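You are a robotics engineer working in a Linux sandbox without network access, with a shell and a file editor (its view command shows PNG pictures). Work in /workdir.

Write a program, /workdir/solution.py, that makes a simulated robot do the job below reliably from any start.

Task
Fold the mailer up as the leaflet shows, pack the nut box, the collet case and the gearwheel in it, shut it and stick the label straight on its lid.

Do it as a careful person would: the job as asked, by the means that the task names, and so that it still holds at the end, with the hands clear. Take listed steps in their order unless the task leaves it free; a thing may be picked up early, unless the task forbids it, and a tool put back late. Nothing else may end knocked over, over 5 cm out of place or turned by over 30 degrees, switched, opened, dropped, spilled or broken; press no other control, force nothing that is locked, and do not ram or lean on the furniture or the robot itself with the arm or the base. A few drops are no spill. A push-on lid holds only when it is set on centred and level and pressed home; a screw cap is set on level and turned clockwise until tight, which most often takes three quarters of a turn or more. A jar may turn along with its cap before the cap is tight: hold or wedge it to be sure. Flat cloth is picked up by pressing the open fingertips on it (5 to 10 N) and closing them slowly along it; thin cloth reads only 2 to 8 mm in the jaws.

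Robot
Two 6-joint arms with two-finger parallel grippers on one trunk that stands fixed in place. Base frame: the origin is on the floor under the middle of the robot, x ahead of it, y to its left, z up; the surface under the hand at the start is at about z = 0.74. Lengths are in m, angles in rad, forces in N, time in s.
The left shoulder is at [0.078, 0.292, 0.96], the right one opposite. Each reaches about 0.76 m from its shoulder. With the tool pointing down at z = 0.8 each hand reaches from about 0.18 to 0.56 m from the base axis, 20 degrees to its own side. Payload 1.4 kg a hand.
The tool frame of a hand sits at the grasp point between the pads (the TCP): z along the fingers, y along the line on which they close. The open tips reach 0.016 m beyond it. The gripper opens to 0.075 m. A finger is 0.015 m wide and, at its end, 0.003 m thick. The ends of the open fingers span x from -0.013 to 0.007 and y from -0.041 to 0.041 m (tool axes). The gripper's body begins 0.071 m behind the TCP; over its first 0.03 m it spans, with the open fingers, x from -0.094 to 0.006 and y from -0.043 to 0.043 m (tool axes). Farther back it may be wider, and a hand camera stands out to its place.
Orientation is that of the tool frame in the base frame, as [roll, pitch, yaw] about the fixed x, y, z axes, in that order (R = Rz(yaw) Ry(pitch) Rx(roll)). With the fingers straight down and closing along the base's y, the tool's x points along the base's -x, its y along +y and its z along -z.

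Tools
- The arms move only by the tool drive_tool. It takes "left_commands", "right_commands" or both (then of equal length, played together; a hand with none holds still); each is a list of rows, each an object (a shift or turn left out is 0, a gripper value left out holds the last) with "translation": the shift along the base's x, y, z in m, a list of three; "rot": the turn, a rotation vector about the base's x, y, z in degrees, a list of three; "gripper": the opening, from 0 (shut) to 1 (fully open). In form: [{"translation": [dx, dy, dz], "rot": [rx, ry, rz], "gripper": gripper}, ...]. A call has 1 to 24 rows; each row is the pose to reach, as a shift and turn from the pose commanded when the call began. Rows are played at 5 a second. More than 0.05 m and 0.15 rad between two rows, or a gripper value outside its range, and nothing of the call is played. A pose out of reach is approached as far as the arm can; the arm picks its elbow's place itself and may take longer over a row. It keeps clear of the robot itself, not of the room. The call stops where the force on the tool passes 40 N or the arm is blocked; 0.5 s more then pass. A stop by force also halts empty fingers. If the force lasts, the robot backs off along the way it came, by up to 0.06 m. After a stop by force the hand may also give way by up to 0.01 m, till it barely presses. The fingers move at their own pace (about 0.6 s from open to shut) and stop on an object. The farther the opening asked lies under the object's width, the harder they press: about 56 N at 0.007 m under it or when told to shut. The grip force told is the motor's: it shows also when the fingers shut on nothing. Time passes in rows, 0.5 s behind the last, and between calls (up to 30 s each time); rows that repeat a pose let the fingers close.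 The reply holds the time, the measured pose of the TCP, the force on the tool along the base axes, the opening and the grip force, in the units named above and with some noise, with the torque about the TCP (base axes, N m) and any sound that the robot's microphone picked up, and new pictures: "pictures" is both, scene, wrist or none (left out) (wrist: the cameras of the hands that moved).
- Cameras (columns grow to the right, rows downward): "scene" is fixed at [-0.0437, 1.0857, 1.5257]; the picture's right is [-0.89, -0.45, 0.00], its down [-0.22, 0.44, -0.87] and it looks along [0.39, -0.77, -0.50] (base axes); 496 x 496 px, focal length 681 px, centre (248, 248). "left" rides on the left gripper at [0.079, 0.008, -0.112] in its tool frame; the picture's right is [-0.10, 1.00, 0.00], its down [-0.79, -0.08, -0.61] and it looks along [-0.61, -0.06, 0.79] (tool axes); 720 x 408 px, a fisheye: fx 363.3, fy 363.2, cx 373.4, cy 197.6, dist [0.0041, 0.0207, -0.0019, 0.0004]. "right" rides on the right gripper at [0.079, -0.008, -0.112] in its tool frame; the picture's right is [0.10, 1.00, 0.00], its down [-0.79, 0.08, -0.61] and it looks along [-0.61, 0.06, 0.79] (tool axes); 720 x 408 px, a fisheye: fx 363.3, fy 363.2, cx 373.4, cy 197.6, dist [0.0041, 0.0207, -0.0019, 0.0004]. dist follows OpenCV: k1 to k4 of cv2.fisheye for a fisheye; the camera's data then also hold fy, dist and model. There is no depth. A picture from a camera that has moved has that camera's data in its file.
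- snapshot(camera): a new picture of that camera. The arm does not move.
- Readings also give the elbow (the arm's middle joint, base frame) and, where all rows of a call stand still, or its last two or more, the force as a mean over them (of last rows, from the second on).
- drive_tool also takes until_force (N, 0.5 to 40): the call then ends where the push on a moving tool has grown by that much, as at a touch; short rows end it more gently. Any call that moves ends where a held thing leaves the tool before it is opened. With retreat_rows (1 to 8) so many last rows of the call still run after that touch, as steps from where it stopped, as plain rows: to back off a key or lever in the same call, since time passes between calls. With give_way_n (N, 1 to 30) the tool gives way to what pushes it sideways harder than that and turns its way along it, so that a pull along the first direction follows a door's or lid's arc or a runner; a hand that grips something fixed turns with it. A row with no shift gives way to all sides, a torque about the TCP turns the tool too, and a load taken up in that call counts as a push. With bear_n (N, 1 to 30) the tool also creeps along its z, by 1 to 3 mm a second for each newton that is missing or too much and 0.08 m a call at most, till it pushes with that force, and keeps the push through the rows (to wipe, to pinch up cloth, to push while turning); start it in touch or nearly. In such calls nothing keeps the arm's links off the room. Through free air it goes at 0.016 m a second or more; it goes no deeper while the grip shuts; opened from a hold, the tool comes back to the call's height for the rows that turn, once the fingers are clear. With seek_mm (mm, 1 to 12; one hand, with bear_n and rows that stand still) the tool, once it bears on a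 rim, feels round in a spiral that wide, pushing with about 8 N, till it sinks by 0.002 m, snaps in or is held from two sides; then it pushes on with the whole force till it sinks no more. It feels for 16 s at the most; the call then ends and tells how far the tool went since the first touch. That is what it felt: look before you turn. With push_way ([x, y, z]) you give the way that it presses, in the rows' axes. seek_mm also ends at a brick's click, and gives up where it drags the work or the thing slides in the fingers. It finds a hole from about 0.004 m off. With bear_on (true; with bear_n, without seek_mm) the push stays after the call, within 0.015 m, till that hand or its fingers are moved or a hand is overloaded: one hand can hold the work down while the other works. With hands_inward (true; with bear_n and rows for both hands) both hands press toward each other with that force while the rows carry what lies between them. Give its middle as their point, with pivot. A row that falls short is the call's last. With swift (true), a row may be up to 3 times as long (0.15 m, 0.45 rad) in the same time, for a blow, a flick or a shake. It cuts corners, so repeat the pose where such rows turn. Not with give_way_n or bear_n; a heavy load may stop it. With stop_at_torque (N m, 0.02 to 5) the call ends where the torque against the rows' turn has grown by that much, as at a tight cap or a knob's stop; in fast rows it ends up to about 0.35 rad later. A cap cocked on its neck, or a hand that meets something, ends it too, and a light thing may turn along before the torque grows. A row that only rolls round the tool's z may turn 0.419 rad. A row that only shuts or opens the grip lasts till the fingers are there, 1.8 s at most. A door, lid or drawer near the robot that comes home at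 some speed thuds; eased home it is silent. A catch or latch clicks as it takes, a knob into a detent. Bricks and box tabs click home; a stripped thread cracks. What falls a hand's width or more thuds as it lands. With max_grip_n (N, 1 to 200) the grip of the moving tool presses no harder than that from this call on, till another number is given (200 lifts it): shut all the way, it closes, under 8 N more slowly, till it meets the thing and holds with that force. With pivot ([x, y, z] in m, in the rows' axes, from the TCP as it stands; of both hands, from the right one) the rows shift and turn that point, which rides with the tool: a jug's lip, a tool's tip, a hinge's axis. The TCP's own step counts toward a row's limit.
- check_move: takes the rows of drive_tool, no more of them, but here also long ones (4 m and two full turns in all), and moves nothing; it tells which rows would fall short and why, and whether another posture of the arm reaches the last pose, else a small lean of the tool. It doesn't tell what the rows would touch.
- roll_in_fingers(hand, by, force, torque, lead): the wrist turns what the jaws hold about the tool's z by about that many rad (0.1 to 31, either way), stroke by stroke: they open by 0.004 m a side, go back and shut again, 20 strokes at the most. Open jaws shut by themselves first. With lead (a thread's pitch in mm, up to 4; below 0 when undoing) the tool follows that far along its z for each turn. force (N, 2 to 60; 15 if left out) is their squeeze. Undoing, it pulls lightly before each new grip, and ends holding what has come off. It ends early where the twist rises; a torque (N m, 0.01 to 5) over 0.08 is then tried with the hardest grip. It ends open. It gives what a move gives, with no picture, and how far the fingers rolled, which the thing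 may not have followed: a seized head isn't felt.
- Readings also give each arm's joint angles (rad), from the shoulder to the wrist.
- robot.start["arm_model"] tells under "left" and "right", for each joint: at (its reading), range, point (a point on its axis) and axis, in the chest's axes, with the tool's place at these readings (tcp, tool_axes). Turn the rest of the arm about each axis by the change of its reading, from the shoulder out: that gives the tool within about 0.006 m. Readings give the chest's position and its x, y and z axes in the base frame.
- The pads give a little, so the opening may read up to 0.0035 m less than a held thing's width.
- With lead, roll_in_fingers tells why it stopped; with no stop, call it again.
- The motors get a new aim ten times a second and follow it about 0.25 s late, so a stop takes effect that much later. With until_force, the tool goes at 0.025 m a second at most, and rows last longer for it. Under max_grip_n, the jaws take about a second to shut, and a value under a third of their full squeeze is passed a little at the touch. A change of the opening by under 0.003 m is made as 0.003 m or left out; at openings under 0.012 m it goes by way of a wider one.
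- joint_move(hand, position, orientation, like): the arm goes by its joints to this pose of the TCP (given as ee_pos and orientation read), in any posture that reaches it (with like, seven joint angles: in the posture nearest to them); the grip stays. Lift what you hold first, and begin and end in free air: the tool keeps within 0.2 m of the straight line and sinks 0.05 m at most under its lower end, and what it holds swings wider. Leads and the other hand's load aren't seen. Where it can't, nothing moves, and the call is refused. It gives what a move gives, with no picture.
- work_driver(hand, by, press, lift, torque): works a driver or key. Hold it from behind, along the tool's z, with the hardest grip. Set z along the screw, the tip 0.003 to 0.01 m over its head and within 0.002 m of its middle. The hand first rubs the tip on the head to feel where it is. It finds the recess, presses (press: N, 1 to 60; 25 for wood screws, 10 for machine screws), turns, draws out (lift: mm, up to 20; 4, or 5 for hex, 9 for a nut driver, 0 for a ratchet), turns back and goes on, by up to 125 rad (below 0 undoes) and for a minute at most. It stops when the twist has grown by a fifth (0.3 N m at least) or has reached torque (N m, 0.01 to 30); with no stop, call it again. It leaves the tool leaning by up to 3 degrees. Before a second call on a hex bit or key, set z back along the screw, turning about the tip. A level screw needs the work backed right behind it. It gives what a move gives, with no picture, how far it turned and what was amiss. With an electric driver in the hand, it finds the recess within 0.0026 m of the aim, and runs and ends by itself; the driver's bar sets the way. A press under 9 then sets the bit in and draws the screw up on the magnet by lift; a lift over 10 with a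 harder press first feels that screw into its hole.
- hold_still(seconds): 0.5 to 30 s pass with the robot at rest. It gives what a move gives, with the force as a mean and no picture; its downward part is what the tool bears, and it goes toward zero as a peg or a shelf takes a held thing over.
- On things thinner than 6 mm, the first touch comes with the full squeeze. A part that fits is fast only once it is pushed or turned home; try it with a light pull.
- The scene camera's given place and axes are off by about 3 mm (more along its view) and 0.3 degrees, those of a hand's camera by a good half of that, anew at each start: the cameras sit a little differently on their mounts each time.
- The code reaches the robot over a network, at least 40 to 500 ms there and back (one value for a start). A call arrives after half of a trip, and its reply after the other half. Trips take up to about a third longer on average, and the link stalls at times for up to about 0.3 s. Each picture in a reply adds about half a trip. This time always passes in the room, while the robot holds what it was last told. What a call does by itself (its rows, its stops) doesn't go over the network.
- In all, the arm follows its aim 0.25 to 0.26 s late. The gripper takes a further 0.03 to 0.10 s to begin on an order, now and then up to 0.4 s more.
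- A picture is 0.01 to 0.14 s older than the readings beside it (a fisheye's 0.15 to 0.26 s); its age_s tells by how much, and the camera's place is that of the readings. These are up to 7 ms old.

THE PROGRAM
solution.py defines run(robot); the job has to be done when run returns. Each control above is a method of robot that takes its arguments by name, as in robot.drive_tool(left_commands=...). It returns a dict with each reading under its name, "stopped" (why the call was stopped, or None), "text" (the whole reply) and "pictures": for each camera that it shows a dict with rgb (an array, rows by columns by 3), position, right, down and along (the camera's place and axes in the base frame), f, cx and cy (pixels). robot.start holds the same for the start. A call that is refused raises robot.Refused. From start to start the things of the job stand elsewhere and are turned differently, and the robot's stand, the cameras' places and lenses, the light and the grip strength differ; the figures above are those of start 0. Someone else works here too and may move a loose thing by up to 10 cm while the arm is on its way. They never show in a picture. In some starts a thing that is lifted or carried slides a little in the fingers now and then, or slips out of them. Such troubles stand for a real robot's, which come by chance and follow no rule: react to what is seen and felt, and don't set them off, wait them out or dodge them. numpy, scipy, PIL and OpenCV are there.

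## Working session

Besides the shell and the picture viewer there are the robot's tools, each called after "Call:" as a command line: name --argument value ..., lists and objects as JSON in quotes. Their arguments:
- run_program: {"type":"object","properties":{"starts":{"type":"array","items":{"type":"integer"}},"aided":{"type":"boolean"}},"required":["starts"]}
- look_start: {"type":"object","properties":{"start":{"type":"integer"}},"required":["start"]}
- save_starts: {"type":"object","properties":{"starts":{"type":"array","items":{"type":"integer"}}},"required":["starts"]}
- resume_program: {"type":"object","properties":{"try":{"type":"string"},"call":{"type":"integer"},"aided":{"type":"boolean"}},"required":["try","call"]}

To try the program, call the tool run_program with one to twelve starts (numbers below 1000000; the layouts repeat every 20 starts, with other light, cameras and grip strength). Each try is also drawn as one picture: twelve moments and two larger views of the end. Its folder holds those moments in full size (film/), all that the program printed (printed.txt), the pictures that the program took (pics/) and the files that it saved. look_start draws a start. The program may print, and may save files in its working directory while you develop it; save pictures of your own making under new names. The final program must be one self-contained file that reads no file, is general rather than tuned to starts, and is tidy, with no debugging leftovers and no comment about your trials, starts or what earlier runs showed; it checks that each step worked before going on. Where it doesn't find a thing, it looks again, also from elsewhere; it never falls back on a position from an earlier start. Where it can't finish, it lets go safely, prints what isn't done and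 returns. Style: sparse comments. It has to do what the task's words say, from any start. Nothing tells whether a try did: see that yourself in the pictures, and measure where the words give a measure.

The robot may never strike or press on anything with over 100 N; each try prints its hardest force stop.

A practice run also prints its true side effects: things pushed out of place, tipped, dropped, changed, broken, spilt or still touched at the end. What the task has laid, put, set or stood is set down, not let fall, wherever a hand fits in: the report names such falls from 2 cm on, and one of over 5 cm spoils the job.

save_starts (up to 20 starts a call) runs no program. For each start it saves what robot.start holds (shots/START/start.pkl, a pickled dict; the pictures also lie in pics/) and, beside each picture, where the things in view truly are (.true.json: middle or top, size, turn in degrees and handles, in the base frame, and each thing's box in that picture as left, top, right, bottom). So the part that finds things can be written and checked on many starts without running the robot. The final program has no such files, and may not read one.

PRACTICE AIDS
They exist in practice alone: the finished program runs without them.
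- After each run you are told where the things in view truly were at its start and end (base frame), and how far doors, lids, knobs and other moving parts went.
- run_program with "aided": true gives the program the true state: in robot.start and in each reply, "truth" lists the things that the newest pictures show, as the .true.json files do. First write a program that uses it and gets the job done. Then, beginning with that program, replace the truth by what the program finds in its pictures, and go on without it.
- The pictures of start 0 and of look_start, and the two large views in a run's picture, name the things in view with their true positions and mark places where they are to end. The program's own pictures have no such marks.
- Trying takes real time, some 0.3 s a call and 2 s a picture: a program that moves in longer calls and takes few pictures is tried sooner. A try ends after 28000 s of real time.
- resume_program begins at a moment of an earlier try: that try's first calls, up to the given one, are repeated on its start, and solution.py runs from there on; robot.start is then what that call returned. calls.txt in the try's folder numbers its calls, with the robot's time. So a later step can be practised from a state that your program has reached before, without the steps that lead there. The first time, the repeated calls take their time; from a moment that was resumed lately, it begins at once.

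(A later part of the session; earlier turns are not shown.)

```bash
cd /workdir; ls; ls dev; ls runs | tail -5
```

```text
__pycache__
dev
pics
runs
shots
solution.py
start0
v
an1.py
an10.py
an11.py
an12.py
an13.py
an14.py
an15.py
an2.py
an3.py
an4.py
an5.py
an6.py
an7.py
an8.py
an9.py
arm.py
base0.py
base1.py
box.py
cam.py
clear.py
cp.py
e1.py
e10.py
e11.py
e12.py
e13.py
e14.py
e15.py
e16.py
e17.py
e2.py
e3.py
e4.py
e5.py
e6.py
e7.py
e8.py
e9.py
flat.py
kin.py
lay.py
m.py
mk
ops.py
ops2.py
ops3.py
ops_old.py
pr
srch.py
tools.py
066_start9
067_start9
068_start9
069_start9
070_start9
```

```bash
cd /workdir/dev; cat kin.py box.py base1.py
```

```text
import numpy as np, cv2, math
from scipy.spatial.transform import Rotation as Rot

def rotv(v): return Rot.from_rotvec(np.asarray(v,float)).as_matrix()
def logr(R): return Rot.from_matrix(R).as_rotvec()
def rx(a): return rotv([math.radians(a),0,0])
def ry(a): return rotv([0,math.radians(a),0])
def rz(a): return rotv([0,0,math.radians(a)])
def pose(p,R=None):
    T=np.eye(4); T[:3,3]=p
    if R is not None: T[:3,:3]=R
    return T
def inv(T): return pose(-T[:3,:3].T@T[:3,3],T[:3,:3].T)
DOWN=np.diag([-1.,1.,-1.])
J=[0,1,3,4,5,6]
class Chain:
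    def __init__(s,m,chest):
        s.q0=np.array(m['at'])[J]; s.lim=np.array(m['range'])[J]
        s.pt=np.array(m['point'])[J]+chest; s.ax=np.array(m['axis'])[J]
        s.ax/=np.linalg.norm(s.ax,axis=1)[:,None]
        s.T0=pose(np.array(m['tcp'])+chest,Rot.from_matrix(np.array(m['tool_axes']).T).as_matrix())
    def fk(s,q,full=False):
        T=np.eye(4); P=[];A=[]
        for i in range(6):
            P.append(T[:3,:3]@s.pt[i]+T[:3,3]); A.append(T[:3,:3]@s.ax[i])
            R=cv2.Rodrigues(s.ax[i]*(q[i]-s.q0[i]))[0]
            T=T@pose(s.pt[i]-R@s.pt[i],R)
        T=T@s.T0
        return (T,np.array(P),np.array(A)) if full else T
    def jac(s,q):
        T,P,A=s.fk(q,True)
        return T,np.vstack([np.cross(A,T[:3,3]-P).T,A.T])
    def ik(s,G,q,n=40):
        q=np.array(q,float)
        for _ in range(n):
            T,Jm=s.jac(q)
            e=np.r_[G[:3,3]-T[:3,3],0.2*cv2.Rodrigues(G[:3,:3]@T[:3,:3].T)[0].ravel()]
            if np.linalg.norm(e)<1e-5: break
            Jm[3:]*=0.2
            dq=np.linalg.solve(Jm.T@Jm+1e-5*np.eye(6),Jm.T@e)
            q=np.clip(q+dq/max(1,np.abs(dq).max()/0.4),s.lim[:,0],s.lim[:,1])
        return q,np.linalg.norm(e)
CARD=3.0
def _panels():
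    def full(h): return h+[(x,-y) for x,y in h[::-1] if y]
    notch=[(-116.5+10*math.cos(a),10*math.sin(a)) for a in np.radians([0,30,60,90])]
    P={'base':(None,(0,0),(1,0),full([(-51.5,83.2),(51.5,83.2)])),
       'front':('base',(-51.5,0),(-1,0),full(notch+[(-116.5,80),(-51.5,80)])),
       'back':('base',(51.5,0),(1,0),full([(51.5,80),(116.5,80)])),
       'lid':('back',(116.5,0),(1,0),full([(116.5,72.5),(215.5,72.5)])),
       'flap':('lid',(215.5,0),(1,0),full([(215.5,68),(258,68),(266,65),(272,59),(275,50)]))}
    ear=[(54.5,80),(54.5,125),(57,128),(99,128),(112,105),(114.5,80)]
    for n,s in(('L',1),('R',-1)):
        for name,parent,y,poly in(
            ('front ear','front',80,[(-x,y) for x,y in ear]),('back ear','back',80,ear),
            ('outer','base',83.2,[(-53,83.2),(-53,148.3),(53,148.3),(53,83.2)]),
            ('top','outer'+n,148.3,[(-49,148.3),(-49,155.1),(49,155.1),(49,148.3)]),
            ('inner','top'+n,155.1,[(-49,155.1),(-46.5,218.1),(-9,218.1),(-9,221),(9,221),(9,218.1),(46.5,218.1),(49,155.1)]),
            ('wing','lid',72.5,[(118.5,72.5),(121,83),(128,97),(141,113),(157,125),(165,128),(190,128),(209,72.5)])):
            P[name+n]=(parent,(0,s*y),(0,s),[(x,s*y) for x,y in poly])
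    return {k:(p,np.r_[h,CARD/2]/1e3,np.array([d[1],-d[0],0.]),np.c_[np.array(poly,float),np.full(len(poly),CARD/2)]/1e3) for k,(p,h,d,poly) in P.items()}
PANELS=_panels()
def frames(F,folds):
    T={}
    for k,(parent,h,ax,_) in PANELS.items():
        if parent is None: T[k]=F; continue
        a=folds.get(k,0)
        if a:
            R=cv2.Rodrigues(ax*math.radians(a))[0]; T[k]=T[parent]@pose(h-R@h,R)
        else: T[k]=T[parent]
    return T
def apply(T,P): return np.asarray(P,float)@T[:3,:3].T+T[:3,3]
import json,pickle,time,re
from scipy.optimize import least_squares
np.set_printoptions(suppress=True,precision=4,linewidth=200)
KP=np.array([80,80,80,10,10,10.])
TIP=np.array([-0.003,0,0.016])
HANDS=('left','right')
def aim(tip,yaw=0,pitch=0,roll=0,spin=0,off=TIP):
    R=rz(yaw)@ry(-pitch)@rx(roll)@rz(spin)@DOWN
    return pose(np.asarray(tip,float)-R@off+[0,0,0.009*abs(R[2,0])+0.002*abs(R[2,1])],R)
def lerp(A,B,u): return pose(A[:3,3]+(B[:3,3]-A[:3,3])*u,rotv(logr(B[:3,:3]@A[:3,:3].T)*u)@A[:3,:3])
def steps(A,B,step,turn): return max(1,math.ceil(max(np.linalg.norm(B[:3,3]-A[:3,3])/step,np.linalg.norm(logr(B[:3,:3]@A[:3,:3].T))/turn)-1e-6))
class Bot:
    def __init__(s,robot):
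        s.r=robot; s.last=robot.start
        s.ch={h:Chain(ARM[h],np.array([0,0,0.96])) for h in HANDS}
        s.cmd={h:s.read(h) for h in HANDS}
        s.dq={h:np.zeros(6) for h in HANDS}; s.mount={h:np.eye(4) for h in HANDS}
        s.goal=dict(s.cmd); s.f={h:np.zeros(3) for h in HANDS}; s.at={h:TIP for h in HANDS}; s.log=[]; s.n=0; s.calls=[]
    def q(s,h,r=None): return np.array((r or s.last)[h+'_joint angles'])[J]
    def read(s,h,r=None):
        r=r or s.last
        return pose(r[h+'_ee_pos'],Rot.from_euler('xyz',r[h+'_orientation']).as_matrix())
    def true(s,h,r=None):
        q=s.q(h,r); return s.ch[h].fk(q+s.dq[h])@inv(s.ch[h].fk(q))@s.read(h,r)
    def tip(s,h): T=s.true(h); return T[:3,3]+T[:3,:3]@TIP-[0,0,0.009*abs(T[2,0])+0.002*abs(T[2,1])]
    def cam(s,h,r):
        if h=='scene': return cam_pose(r['pictures'][h])
        return s.true(h,r)@inv(s.read(h,r))@cam_pose(r['pictures'][h])@s.mount[h]
    def tocmd(s,h,G,q,f):
        q,e=s.ch[h].ik(G,q)
        if e>8e-3: raise RuntimeError(f'unreachable {h} {G[:3,3]} {e:.3f} {q}')
        if e>2e-3: print('  marginal',h,G[:3,3],round(e,4))
        T,Jm=s.ch[h].jac(q)
        bend=Jm.T@np.r_[f,np.cross(T[:3,:3]@s.at[h],f)]/KP
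        return s.ch[h].fk(q-s.dq[h]+bend)@inv(T)@G,q
    def go(s,left=None,right=None,gl=None,gr=None,step=0.03,turn=0.12,hold=0,**kw):
        G={'left':left,'right':right}; g={'left':gl,'right':gr}
        hs=[h for h in G if G[h] is not None or g[h] is not None]
        W={h:[s.goal[h]]+([s.goal[h]] if G[h] is None else G[h] if isinstance(G[h],list) else [G[h]]) for h in hs}
        m=max(len(w) for w in W.values()); P={h:[] for h in hs}
        for h in hs: W[h]+=[W[h][-1]]*(m-len(W[h]))
        for i in range(m-1):
            n=max(1,max(int(math.ceil(max(np.linalg.norm(W[h][i+1][:3,3]-W[h][i][:3,3])/step,np.linalg.norm(logr(W[h][i+1][:3,:3]@W[h][i][:3,:3].T))/turn)-1e-6)) for h in hs))
            for h in hs: P[h]+=[lerp(W[h][i],W[h][i+1],k/n) for k in range(1,n+1)]
        for h in hs: P[h]+=[P[h][-1]]*hold
        return s.path(P,g,**kw)
    def path(s,P,g={},pictures=None,fl=None,fr=None,ramp=None,**kw):
        n=len(next(iter(P.values()))); f0=dict(s.f); f1={h:s.f[h] if f is None else np.array(f,float) for h,f in zip(HANDS,(fl,fr))}; ramp=ramp or n
        rows=[]; q={h:s.q(h) for h in P}; prev=dict(s.cmd)
        for k in range(n):
            T={}
            for h in P:
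                s.f[h]=f1[h][min(k,len(f1[h])-1)] if f1[h].ndim==2 else f0[h]+(f1[h]-f0[h])*min(1,(k+1)/ramp)
                T[h],q[h]=s.tocmd(h,P[h][k],q[h],s.f[h]); s.goal[h]=P[h][k]
            m=max(steps(prev[h],T[h],0.045,0.14) for h in P)
            rows+=[{h:(lerp(prev[h],T[h],i/m),None if g.get(h) is None else float(g[h] if np.isscalar(g[h]) else g[h][min(k,len(g[h])-1)])) for h in P} for i in range(1,m+1)]; prev=T
        for i in range(0,len(rows),24):
            a={}
            for h in P:
                A=s.cmd[h]; a[h+'_commands']=[]
                for r in rows[i:i+24]:
                    T,o=r[h]; row={'translation':(T[:3,3]-A[:3,3]).tolist(),'rot':np.degrees(logr(T[:3,:3]@A[:3,:3].T)).tolist()}
                    if o is not None: row['gripper']=o
                    a[h+'_commands'].append(row)
                s.cmd[h]=T
            if pictures and i+24>=len(rows): a['pictures']=pictures
            s.last=s.r.drive_tool(**a,**kw); s.n+=1
            extra=[l for l in s.last['text'].split('\n') if l.split(':')[0] not in s.r.start and 'mean force' not in l and 'allow a turn' not in l and 'stops so far' not in l]
            s.calls.append((a,kw,{k:v for k,v in s.last.items() if k!='pictures'},dict(s.cmd)))
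            if extra: print('  TEXT',s.n,extra)
            short=[h for h in P if any(l.startswith(h+' hand') and np.allclose(rows[i+int(re.findall(r'\d+',l.split('(')[0])[-1])-1][h][0],s.cmd[h],atol=1e-3) for l in extra)]
            if s.last['stopped'] or short:
                if s.last['stopped']: print('  STOP',s.last['stopped'])
                for h in P: s.cmd[h]=s.read(h); s.goal[h]=s.true(h); s.f[h]=np.zeros(3)
                break
        if pictures: s.keep(s.last)
        return s.last
    def push(s,h):
        q=s.ch[h].ik(s.read(h),s.q(h))[0]; tau=KP*(s.ch[h].ik(s.cmd[h],q)[0]-q); T,Jm=s.ch[h].jac(q)
        A=(Jm[:3]+np.cross(Jm[3:].T,T[:3,:3]@s.at[h]).T).T; w=1/np.array([.3,.3,.3,.06,.06,.06])
        return np.linalg.lstsq(A*w[:,None],tau*w,rcond=None)[0]
    def keep(s,r):
        s.log.append({'truth':r.get('truth'),'T':{h:s.true(h) for h in HANDS},'pics':{c:dict(p,C=s.cam(c,r)) for c,p in r['pictures'].items()},'r':{k:v for k,v in r.items() if k!='pictures'}})
    def snap(s,c):
        r=s.r.snapshot(camera=c); s.n+=1; s.last=dict(s.last,**r); s.keep(s.last); return s.last
    def state(s):
        return dict(cmd=s.cmd,dq=s.dq,mount=s.mount,goal=s.goal,f=s.f,n=s.n)
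    def tell(s,tag,h=None,F=np.eye(4),cam=None):
        if cam: s.snap(cam)
        o=f'{tag} n={s.n}'
        for k in([h] if h else []):
            o+=f" tip {np.round(1e3*(inv(F)@np.r_[s.tip(k),1])[:3],1)} lag {np.round(1e3*F[:3,:3].T@(s.goal[k][:3,3]-s.true(k)[:3,3]),1)} F {np.round(F[:3,:3].T@s.push(k),1)} op {s.last[k+'_opening']*1e3:.1f} g {s.last[k+'_gripper_force']} rot {np.round(np.degrees(F[:3,:3].T@logr(s.true(k)[:3,:3]@s.goal[k][:3,:3].T)),1)}"
        if cam:
            for t in s.last.get('truth',[]):
                if t['name']=='mailer': o+=f" | M {t['centre']} {t['yaw']} {t['tilt']}"
                if 'now' in t and abs(t['now'])>0.5: o+=f" | {''.join(w[0] for w in t['name'].split()[1:])} {t['now']:.0f}"
        print(o)
def true_frame(truth):
    m=[t for t in truth if t['name']=='mailer'][0]
    return pose([m['centre'][0],m['centre'][1],0.74],rz(m['yaw']+90))
def calibrate(b,F):
    c=F[:3,3]; D={h:[] for h in HANDS}; F2=F@pose([0,0,0.0025])
    for h,o,sg in(('left','right',1),('right','left',-1)):
        b.go(**{o:pose([0.27,-sg*0.38,0.97],DOWN)})
        for dx,dy,z,yaw,p in[(-0.08,0.03,0.87,0,0),(-0.09,0.0,0.79,-30,20),(0,0.06,0.80,-80,15),(-0.03,0.12,0.84,-20,0)]:
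            r=b.go(**{h:aim([c[0]+dx,c[1]+sg*dy,z],sg*yaw,p)},hold=2,pictures='wrist'); p=r['pictures'][h]
            C,res,ok,uv,Hs=fit_flat(p,cam_pose(p),F2); D[h].append((b.q(h),b.read(h),inv(b.read(h))@cam_pose(p),C))
        b.go(**{h:aim([c[0]-0.03,c[1]+sg*0.15,0.9])})
    def res(x):
        o=[x[24:26]/0.001,x[26:]/0.006]; E=F@pose([x[24],x[25],0],rotv([0,0,x[26]]))@inv(F)
        for i,h in enumerate(HANDS):
            y=x[12*i:12*i+12]; o+=[y[:6]/0.03,y[6:9]/0.0012,y[9:]/0.002]
            for q,T,M,C in D[h]:
                Tt=b.ch[h].fk(q+y[:6])@inv(b.ch[h].fk(q))@T; Tm=E@C@inv(M@pose(y[6:9],rotv(y[9:])))
                o+=[(Tm[:3,3]-Tt[:3,3])*1e3,np.degrees(logr(Tm[:3,:3]@Tt[:3,:3].T))*4]
        return np.concatenate(o)
    f=least_squares(res,np.zeros(27),x_scale=1e-2); x=f.x; print('cal cost',f.cost,x[24:])
    for i,h in enumerate(HANDS):
        y=x[12*i:12*i+12]; b.dq[h]=y[:6]; b.mount[h]=pose(y[6:9],rotv(y[9:])); b.goal[h]=b.true(h)
    return F@pose([x[24],x[25],0],rotv([0,0,x[26]]))
def dump(b,name='log.pkl',**kw): pickle.dump(dict(log=b.log,calls=b.calls,state=b.state(),**kw),open(name,'wb'))

def restore(b,st):
    for k in set(st)&{'cmd','dq','mount','goal','f'}: setattr(b,k,{h:np.array(st[k][h]) for h in HANDS})
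    b.n=st['n']
def checkpoint(b,name,**kw):
    pickle.dump(dict(b.state(),**kw),open(f'cp_{name}.pkl','wb')); print('CHECKPOINT',name,b.n)
```

```bash
cd /workdir/dev; cat ops.py ops2.py
```

```text
OTHER={'left':'right','right':'left'}; SIDE={'left':1,'right':-1}
NAMES={'front wall':'front','back wall':'back','lid':'lid','tuck flap':'flap'}
for _w,_n in(('left','L'),('right','R')):
    NAMES.update({f'{_w} front ear':'front ear'+_n,f'{_w} back ear':'back ear'+_n,f'{_w} outer wall':'outer'+_n,f'{_w} wall top':'top'+_n,f'{_w} inner wall':'inner'+_n,f'{_w} lid wing':'wing'+_n})
def sin(a): return math.sin(math.radians(a))
def cos(a): return math.cos(math.radians(a))
class Job:
    def __init__(s,b,F,folds=None): s.b=b; s.F=F; s.folds=dict(folds or {})
    def A(s,x,y,z,*a,**k): return s.F@aim(np.array([x,y,z])/1e3,*a,**k)
    def V(s,*v): return s.F[:3,:3]@v
    def P(s,h,p,R,t):
        s.b.at[h]=np.array(t)/1e3; return s.F@pose((np.array(p,float)-R@t)/1e3,R)
    def go(s,h,G=None,g=None,f=None,**kw):
        a={h:G,'g'+h[0]:None if g is None else (np.array(g)/75).clip(0,1)}
        if np.ndim(a['g'+h[0]])==0 and g is not None: a['g'+h[0]]=float(a['g'+h[0]])
        if f is not None: a['f'+h[0]]=np.array(f,float)@s.F[:3,:3].T
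        return s.b.go(**a,**kw)
    def op(s,h): return s.b.last[h+'_opening']*1e3
    def grip(s,h): return s.b.last[h+'_gripper_force']
    def wait(s,t): s.b.last=dict(s.b.last,**s.b.r.hold_still(seconds=t)); s.b.n+=1
    def look(s,cam,move=True):
        s.b.snap(cam); seen={}; m=''
        for t in s.b.last['truth']:
            if t['name']=='mailer':
                m=f"M {t['centre']} {t['yaw']+90:.0f} {t['tilt']}"
                if move: s.F=pose([t['centre'][0],t['centre'][1],0.74],rz(t['yaw']+90))
            elif t['name'][7:] in NAMES and 'now' in t: seen[NAMES[t['name'][7:]]]=t['now']
        s.folds.update(seen)
        return m+' '+' '.join(f"{k.replace('front ear','fe').replace('back ear','be')} {v:.0f}" for k,v in sorted(seen.items()) if abs(v)>1.5)
    def see(s,tag,h,cam=None,move=False):
        b=s.b; p=1e3*apply(inv(s.F),apply(b.true(h),b.at[h])); g=1e3*apply(inv(s.F),apply(b.goal[h],b.at[h])); f=s.F[:3,:3].T@b.push(h)
        n=lambda v,k:','.join(f'{x:.{k}f}' for x in v)
        print(f'{tag} n{b.n} p {n(p,0)} lag {n(g-p,0)} F {n(f,1)} op {s.op(h):.1f} g {s.grip(h)}','' if cam is False else '| '+s.look(cam or h,move))
    def save(s,name): checkpoint(s.b,name,F=s.F,folds=s.folds,at=s.b.at)
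    def press(s,h,x,y,az,pitch,force=22,spin=0):
        s.b.at[h]=TIP; s.held=np.array([x,y]); G=lambda z,d=0:pose(-d*s.A(x,y,z,az,pitch,0,spin)[:3,2])@s.A(x,y,z,az,pitch,0,spin)
        s.go(h,[G(50,0.06),G(10)],0,hold=1,max_grip_n=30)
        T,Jm=s.b.ch[h].jac(s.b.q(h)); force=min(force,4.0/np.abs(Jm[2,3:]+np.cross(Jm[3:,3:].T,T[:3,:3]@TIP)[:,2]).max())
        for k in range(3):
            s.go(h,G(3),f=(0,0,-4),hold=2); s.go(h,G(3),f=(0,0,-force),hold=5,ramp=5)
            s.see(f'hold {s.b.last[h+"_wrist_force"]}',h,False)
            if not s.b.last['stopped']: break
            force*=0.8
    def release(s,h):
        b=s.b; s.go(h,f=(0,0,0),G=b.goal[h],hold=2); s.go(h,pose([0,0,0.047]-0.06*b.goal[h][:3,2])@b.goal[h])
    def arc(s,h,W,T,A,f,tol=0.002,tries=4,most=8,gain=150):
        b=s.b
        for k in range(tries):
            s.go(h,[W(a) for a in A],f=[f*T(a) for a in A],hold=2); A=A[-1:]
            lag=(apply(b.goal[h],b.at[h])-apply(b.true(h),b.at[h]))@s.V(*T(A[0]))
            f=min(f+max(lag,-0.005)*gain,most); print(f'   arc lag {lag*1e3:.1f} f {f:.1f}')
            if lag<tol: break
        return f
    def pad(s,h,hinge,az,sg,op,pitch):
        Z=rz(az); u=lambda a:Z@[cos(a),0,sin(a)]
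        def P(a,r,lean,dz=0,dy=0):
            R=Z@ry(-lean)@rz(sg*90)@ry(-pitch)@DOWN
            return s.P(h,np.r_[hinge,dz]+r*u(a)+Z@[0,dy,0],R,np.array([4 if pitch>0 else -3,np.sign((Z.T@R[:,1])[0])*op/2,16]))
        def aimed(f,a,r):
            d=Z.T@(np.r_[s.held-hinge,0]-r*u(a)); return f+Z[:,1]*(Z[:,0]@f)*d[1]/d[0]
        return u,P,aimed
    def carry(s,h,hinge,az,sg,length,top,lean=lambda a:-8,pitch=0,side=0,op=40,push=7,wait=8,stops=()):
        u,P,aimed=s.pad(h,hinge,az,sg,op,pitch); l0=lean(0)
        force=lambda a:aimed(-push*u(a)+(0.5+a/60)*u(a+90),a,length)
        s.go(h,P(0,length+8,l0,50,side),op,f=(0,0,0),hold=2,max_grip_n=40); s.go(h,P(0,length+8,l0,5,side),hold=1)
        s.go(h,P(0,length+7,l0,0,side),f=(0,0,-4),hold=2)
        s.go(h,[P(0,length+3,l0),P(0,length,l0)],f=aimed(-push*u(0),0,length)+[0,0,-4],hold=3,step=0.005); s.see('contact',h,False)
        s.go(h,P(1,length,l0),f=aimed(-push*u(0),0,length),hold=1); A=[2,3.5,5,6.5,8]+list(range(11,top+1,3)); i=0
        for e in list(stops)+[top]:
            B=[a for a in A[i:] if a<=e]; i+=len(B)
            s.go(h,[P(a,length,lean(a)) for a in B],f=[force(a) for a in B],hold=1); s.see(f' {B[-1]}',h); a=B[-1]
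            if s.grip(h)<0.4 and a<60: print('SLIPPED'); break
        s.wait(wait)
        s.go(h,P(a,length,lean(a)),f=(0,0,0),hold=1)
        s.go(h,[P(x,length+4+2*k,lean(x)) for k,x in enumerate(np.linspace(a,a*0.6,5))])
        s.go(h,pose(-0.05*s.b.goal[h][:3,2])@s.b.goal[h],hold=1); s.see('rest',h,move=True)
    def seat(s,h,hinge,az,sg,length,a0,top,pitch=0,op=40,lean=-8):
        u,P,aimed=s.pad(h,hinge,az,sg,op,pitch)
        W=lambda a:P(a,length,lean,1.5-13) if a<85 else P(a,length-14,lean,1.5)
        s.go(h,[P(a0-10,length+10,lean,50),P(a0-10,length+10,lean,-min(12,(length+10)*sin(a0-10)-3))],op,hold=1,max_grip_n=40)
        s.go(h,W(a0),f=aimed(-(3*cos(a0)+2)*u(0),a0,length),hold=1)
        A=np.arange(a0+5,min(top,80)+1,5.)
        s.go(h,[W(a) for a in A],f=[aimed(-(3*cos(a)+2.5)*u(0),a,length) for a in A],hold=1); s.see('seat',h)
        return W,lambda a:u(a+90)
def resume(robot):
    b=Bot(robot); restore(b,CP); b.at=CP.get('at',b.at); return b,Job(b,CP['F'],CP.get('folds'))
def flick(s,h,hinge,az,sg,length,top,pitch=0,side=0,op=20,push=8,wait=4,lean=-5):
    u,P,aimed=s.pad(h,hinge,az,sg,op,pitch)
    force=lambda a:aimed(-push*u(a)+(2+a/60)*u(a+90),a,length)
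    s.go(h,P(0,length+8,lean,50,side),op,f=(0,0,0),hold=2,max_grip_n=40); s.go(h,P(0,length+8,lean,5,side),hold=1)
    s.go(h,P(0,length+7,lean,0,side),f=(0,0,-5),hold=2)
    s.go(h,[P(0,length+3,lean),P(0,length,lean)],f=aimed(-push*u(0),0,length)+[0,0,-5],hold=3,step=0.005); s.see('contact',h,False)
    A=[0,3,7]+list(range(12,top+1,6))
    s.go(h,[P(a,length,lean) for a in A],f=[force(a) for a in A],hold=1); s.see('top',h); a=A[-1]
    s.wait(wait); s.see('held',h,False)
    s.go(h,P(a,length,lean),f=(0,0,0),hold=1)
    s.go(h,[P(x,length+4+k,lean,0,side*k/4) for k,x in enumerate(np.linspace(a,a*0.4,5))],hold=1); s.see('rest',h,move=True)
def hook(s,h,hinge,az,sg,length,a0,top,op=30):
    u,P,aimed=s.pad(h,hinge,az,sg,op,0); lean=lambda a:max(-8,a-52)
    def W(a,r=length,d=10,dy=0): G=P(a,r,lean(a),0,dy); return pose(d/1e3*G[:3,2])@G
    s.go(h,W(a0,length+7,min(10,length*sin(a0)-1),-8),op,hold=2)
    force=lambda a:aimed(-(2*cos(a)+2.5)*u(lean(a)),a,length)
    s.go(h,W(a0,d=min(10,length*sin(a0))),f=force(a0),hold=2); s.see('seat',h)
    for A in(np.arange(a0+5,50,5.),np.arange(50,top+1,5.)):
        s.go(h,[W(a) for a in A],f=[force(a) for a in A],hold=1); s.see(f' {A[-1]:.0f}',h)
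    s.wait(8)
    s.go(h,[W(a,length+2) for a in np.linspace(top,top*0.55,4)],f=[(0,0,0)],hold=1); s.go(h,W(top*0.45,length+5,5,-3),hold=1); s.see('rest',h)
    s.go(h,W(top*0.45,length+5,-15,-3)); s.go(h,pose(s.V(-0.05,-0.04,0.04))@s.b.goal[h],hold=1); s.see('off',h,move=True)
class Edge:
    """Poses that put a point of the outer pad on the free edge of a panel."""
    def __init__(s,j,h,hinge,az,length,pitch,op=40):
        s.j=j; s.h=h; s.hinge=np.array(hinge,float); s.Z=rz(az); s.length=length; s.pitch=pitch; s.op=op
        s.sg=-1 if az%360 in(90,180) else 1
    def u(s,a): return s.Z@[cos(a),0,sin(a)]
    def at(s,a,lean,depth=0,out=0,up=0,op=None):
        R=s.Z@ry(lean)@rz(s.sg*90)@ry(-s.pitch)@DOWN; op=s.op if op is None else op
        t=np.array([(4 if s.pitch>0 else -3)-depth/3,np.sign((s.Z.T@R[:,1])[0])*op/2,16-depth])
        return s.j.P(s.h,np.r_[s.hinge,up]+s.length*s.u(a)+out*s.u(0),R,t)
    def force(s,a,push,lift=0):
        f=-push*s.u(a)+lift*s.u(a+90)
        if s.j.held is None: return f
        d=s.Z.T@(np.r_[s.j.held-s.hinge,0]-s.length*s.u(a)); return f+s.Z[:,1]*(s.Z[:,0]@f)*d[1]/d[0]
    def pry(s,top=45,lean=12,push=7):
        j,h=s.j,s.h; down=np.array([0,0,-6])
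        j.go(h,s.at(0,lean,0,8,50),s.op,f=(0,0,0),hold=2,max_grip_n=40); j.go(h,s.at(0,lean,0,8,5),hold=1)
        j.go(h,s.at(0,lean,0,7),f=down,hold=2)
        j.go(h,[s.at(0,lean,0,3),s.at(0,lean)],f=s.force(0,push)+down,hold=3,step=0.005); j.see('contact',h,False)
        A=[0,1,3,6]+list(range(10,top+1,5))
        j.go(h,[s.at(a,lean) for a in A],f=[s.force(a,push,1+a/40) for a in A],hold=1); ok=j.grip(h)>0.6; j.see('top',h)
        if ok: j.wait(2)
        j.go(h,s.at(top,lean),f=(0,0,0),hold=1)
        j.go(h,[s.at(a,lean,0,2+3*k) for k,a in enumerate(np.linspace(top,top*0.5,5))],hold=1); j.see('rest',h,move=True)
        return ok
    def seat(s,a0,top,lean=12,push=3):
        j,h=s.j,s.h; s.depth=d=float(np.clip(s.length*sin(a0)-3,2,22))
        j.go(h,[s.at(a0,lean,d,14,d+5),s.at(a0,lean,d,14,1)],s.op,f=(0,0,0),hold=1,max_grip_n=40)
        j.go(h,s.at(a0,lean,d,0,1),f=s.force(0,push+2*cos(a0)),hold=2)
        A=np.linspace(a0,top,int((top-a0)/5)+2)[1:]
        j.go(h,[s.at(a,lean,d,0,1) for a in A],f=[s.force(a/2,push*cos(a)+2.5,1) for a in A],hold=1); j.see('seat',h)
    def grab(s,a0,lean=12,force=25):
        j,h=s.j,s.h; a=90-lean; s.seat(a0,a,lean)
        O=np.linspace(s.op,6,6)
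        j.go(h,[s.at(a,lean,s.depth,0,1,o) for o in O],O,f=(0,0,0),hold=1)
        j.go(h,g=0,hold=5,max_grip_n=force); j.see('grab',h)
        return j.op(h)>1.2
Job.held=None
def hinge_turn(j,h,key,a0,A):
    G=j.b.goal[h]; T=lambda a:frames(j.F,dict(j.folds,**{key:a}))[key]; L=inv(T(a0))@G
    return [T(a)@L for a in A]
class Grip:
    """A pinch on the faces of a panel: fingertips at xy, pointing along az (both on the flat blank)."""
    def __init__(s,j,h,key,xy,az,flip=None):
        s.j=j; s.h=h; s.key=key; d=np.array([cos(az),sin(az),0]); best=[]
        for f in([flip] if flip else(1,-1)):
            y=np.array([0,0,f*1.]); R=np.c_[np.cross(y,d),y,d]; s.L=pose(np.r_[xy,1.5]/1e3-R@TIP,R)
            q,e=j.b.ch[h].ik(s.at(),j.b.q(h)); best.append((e*100+abs(q[5])*0.1,f,s.L))
        s.L=min(best)[2]
    def at(s,back=0,**folds): return frames(s.j.F,dict(s.j.folds,**folds))[s.key]@s.L@pose([0,0,-back/1e3])
    def take(s,op=40,force=30,back=45):
        j,h=s.j,s.h; j.b.at[h]=TIP
        j.go(h,s.at(back),op,f=(0,0,0),hold=1,max_grip_n=force); j.go(h,s.at(),hold=2); j.go(h,g=0,hold=5); j.see('take',h)
        return j.op(h)>1.2
    def fold(s,key,A,**kw): return s.j.go(s.h,[s.at(**{key:a}) for a in A],**kw)
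def drop(j,h,op=40,back=60):
    j.go(h,j.b.goal[h],f=(0,0,0)); j.go(h,g=op,hold=3); j.go(h,j.b.goal[h]@pose([0,0,-back/1e3]))
```

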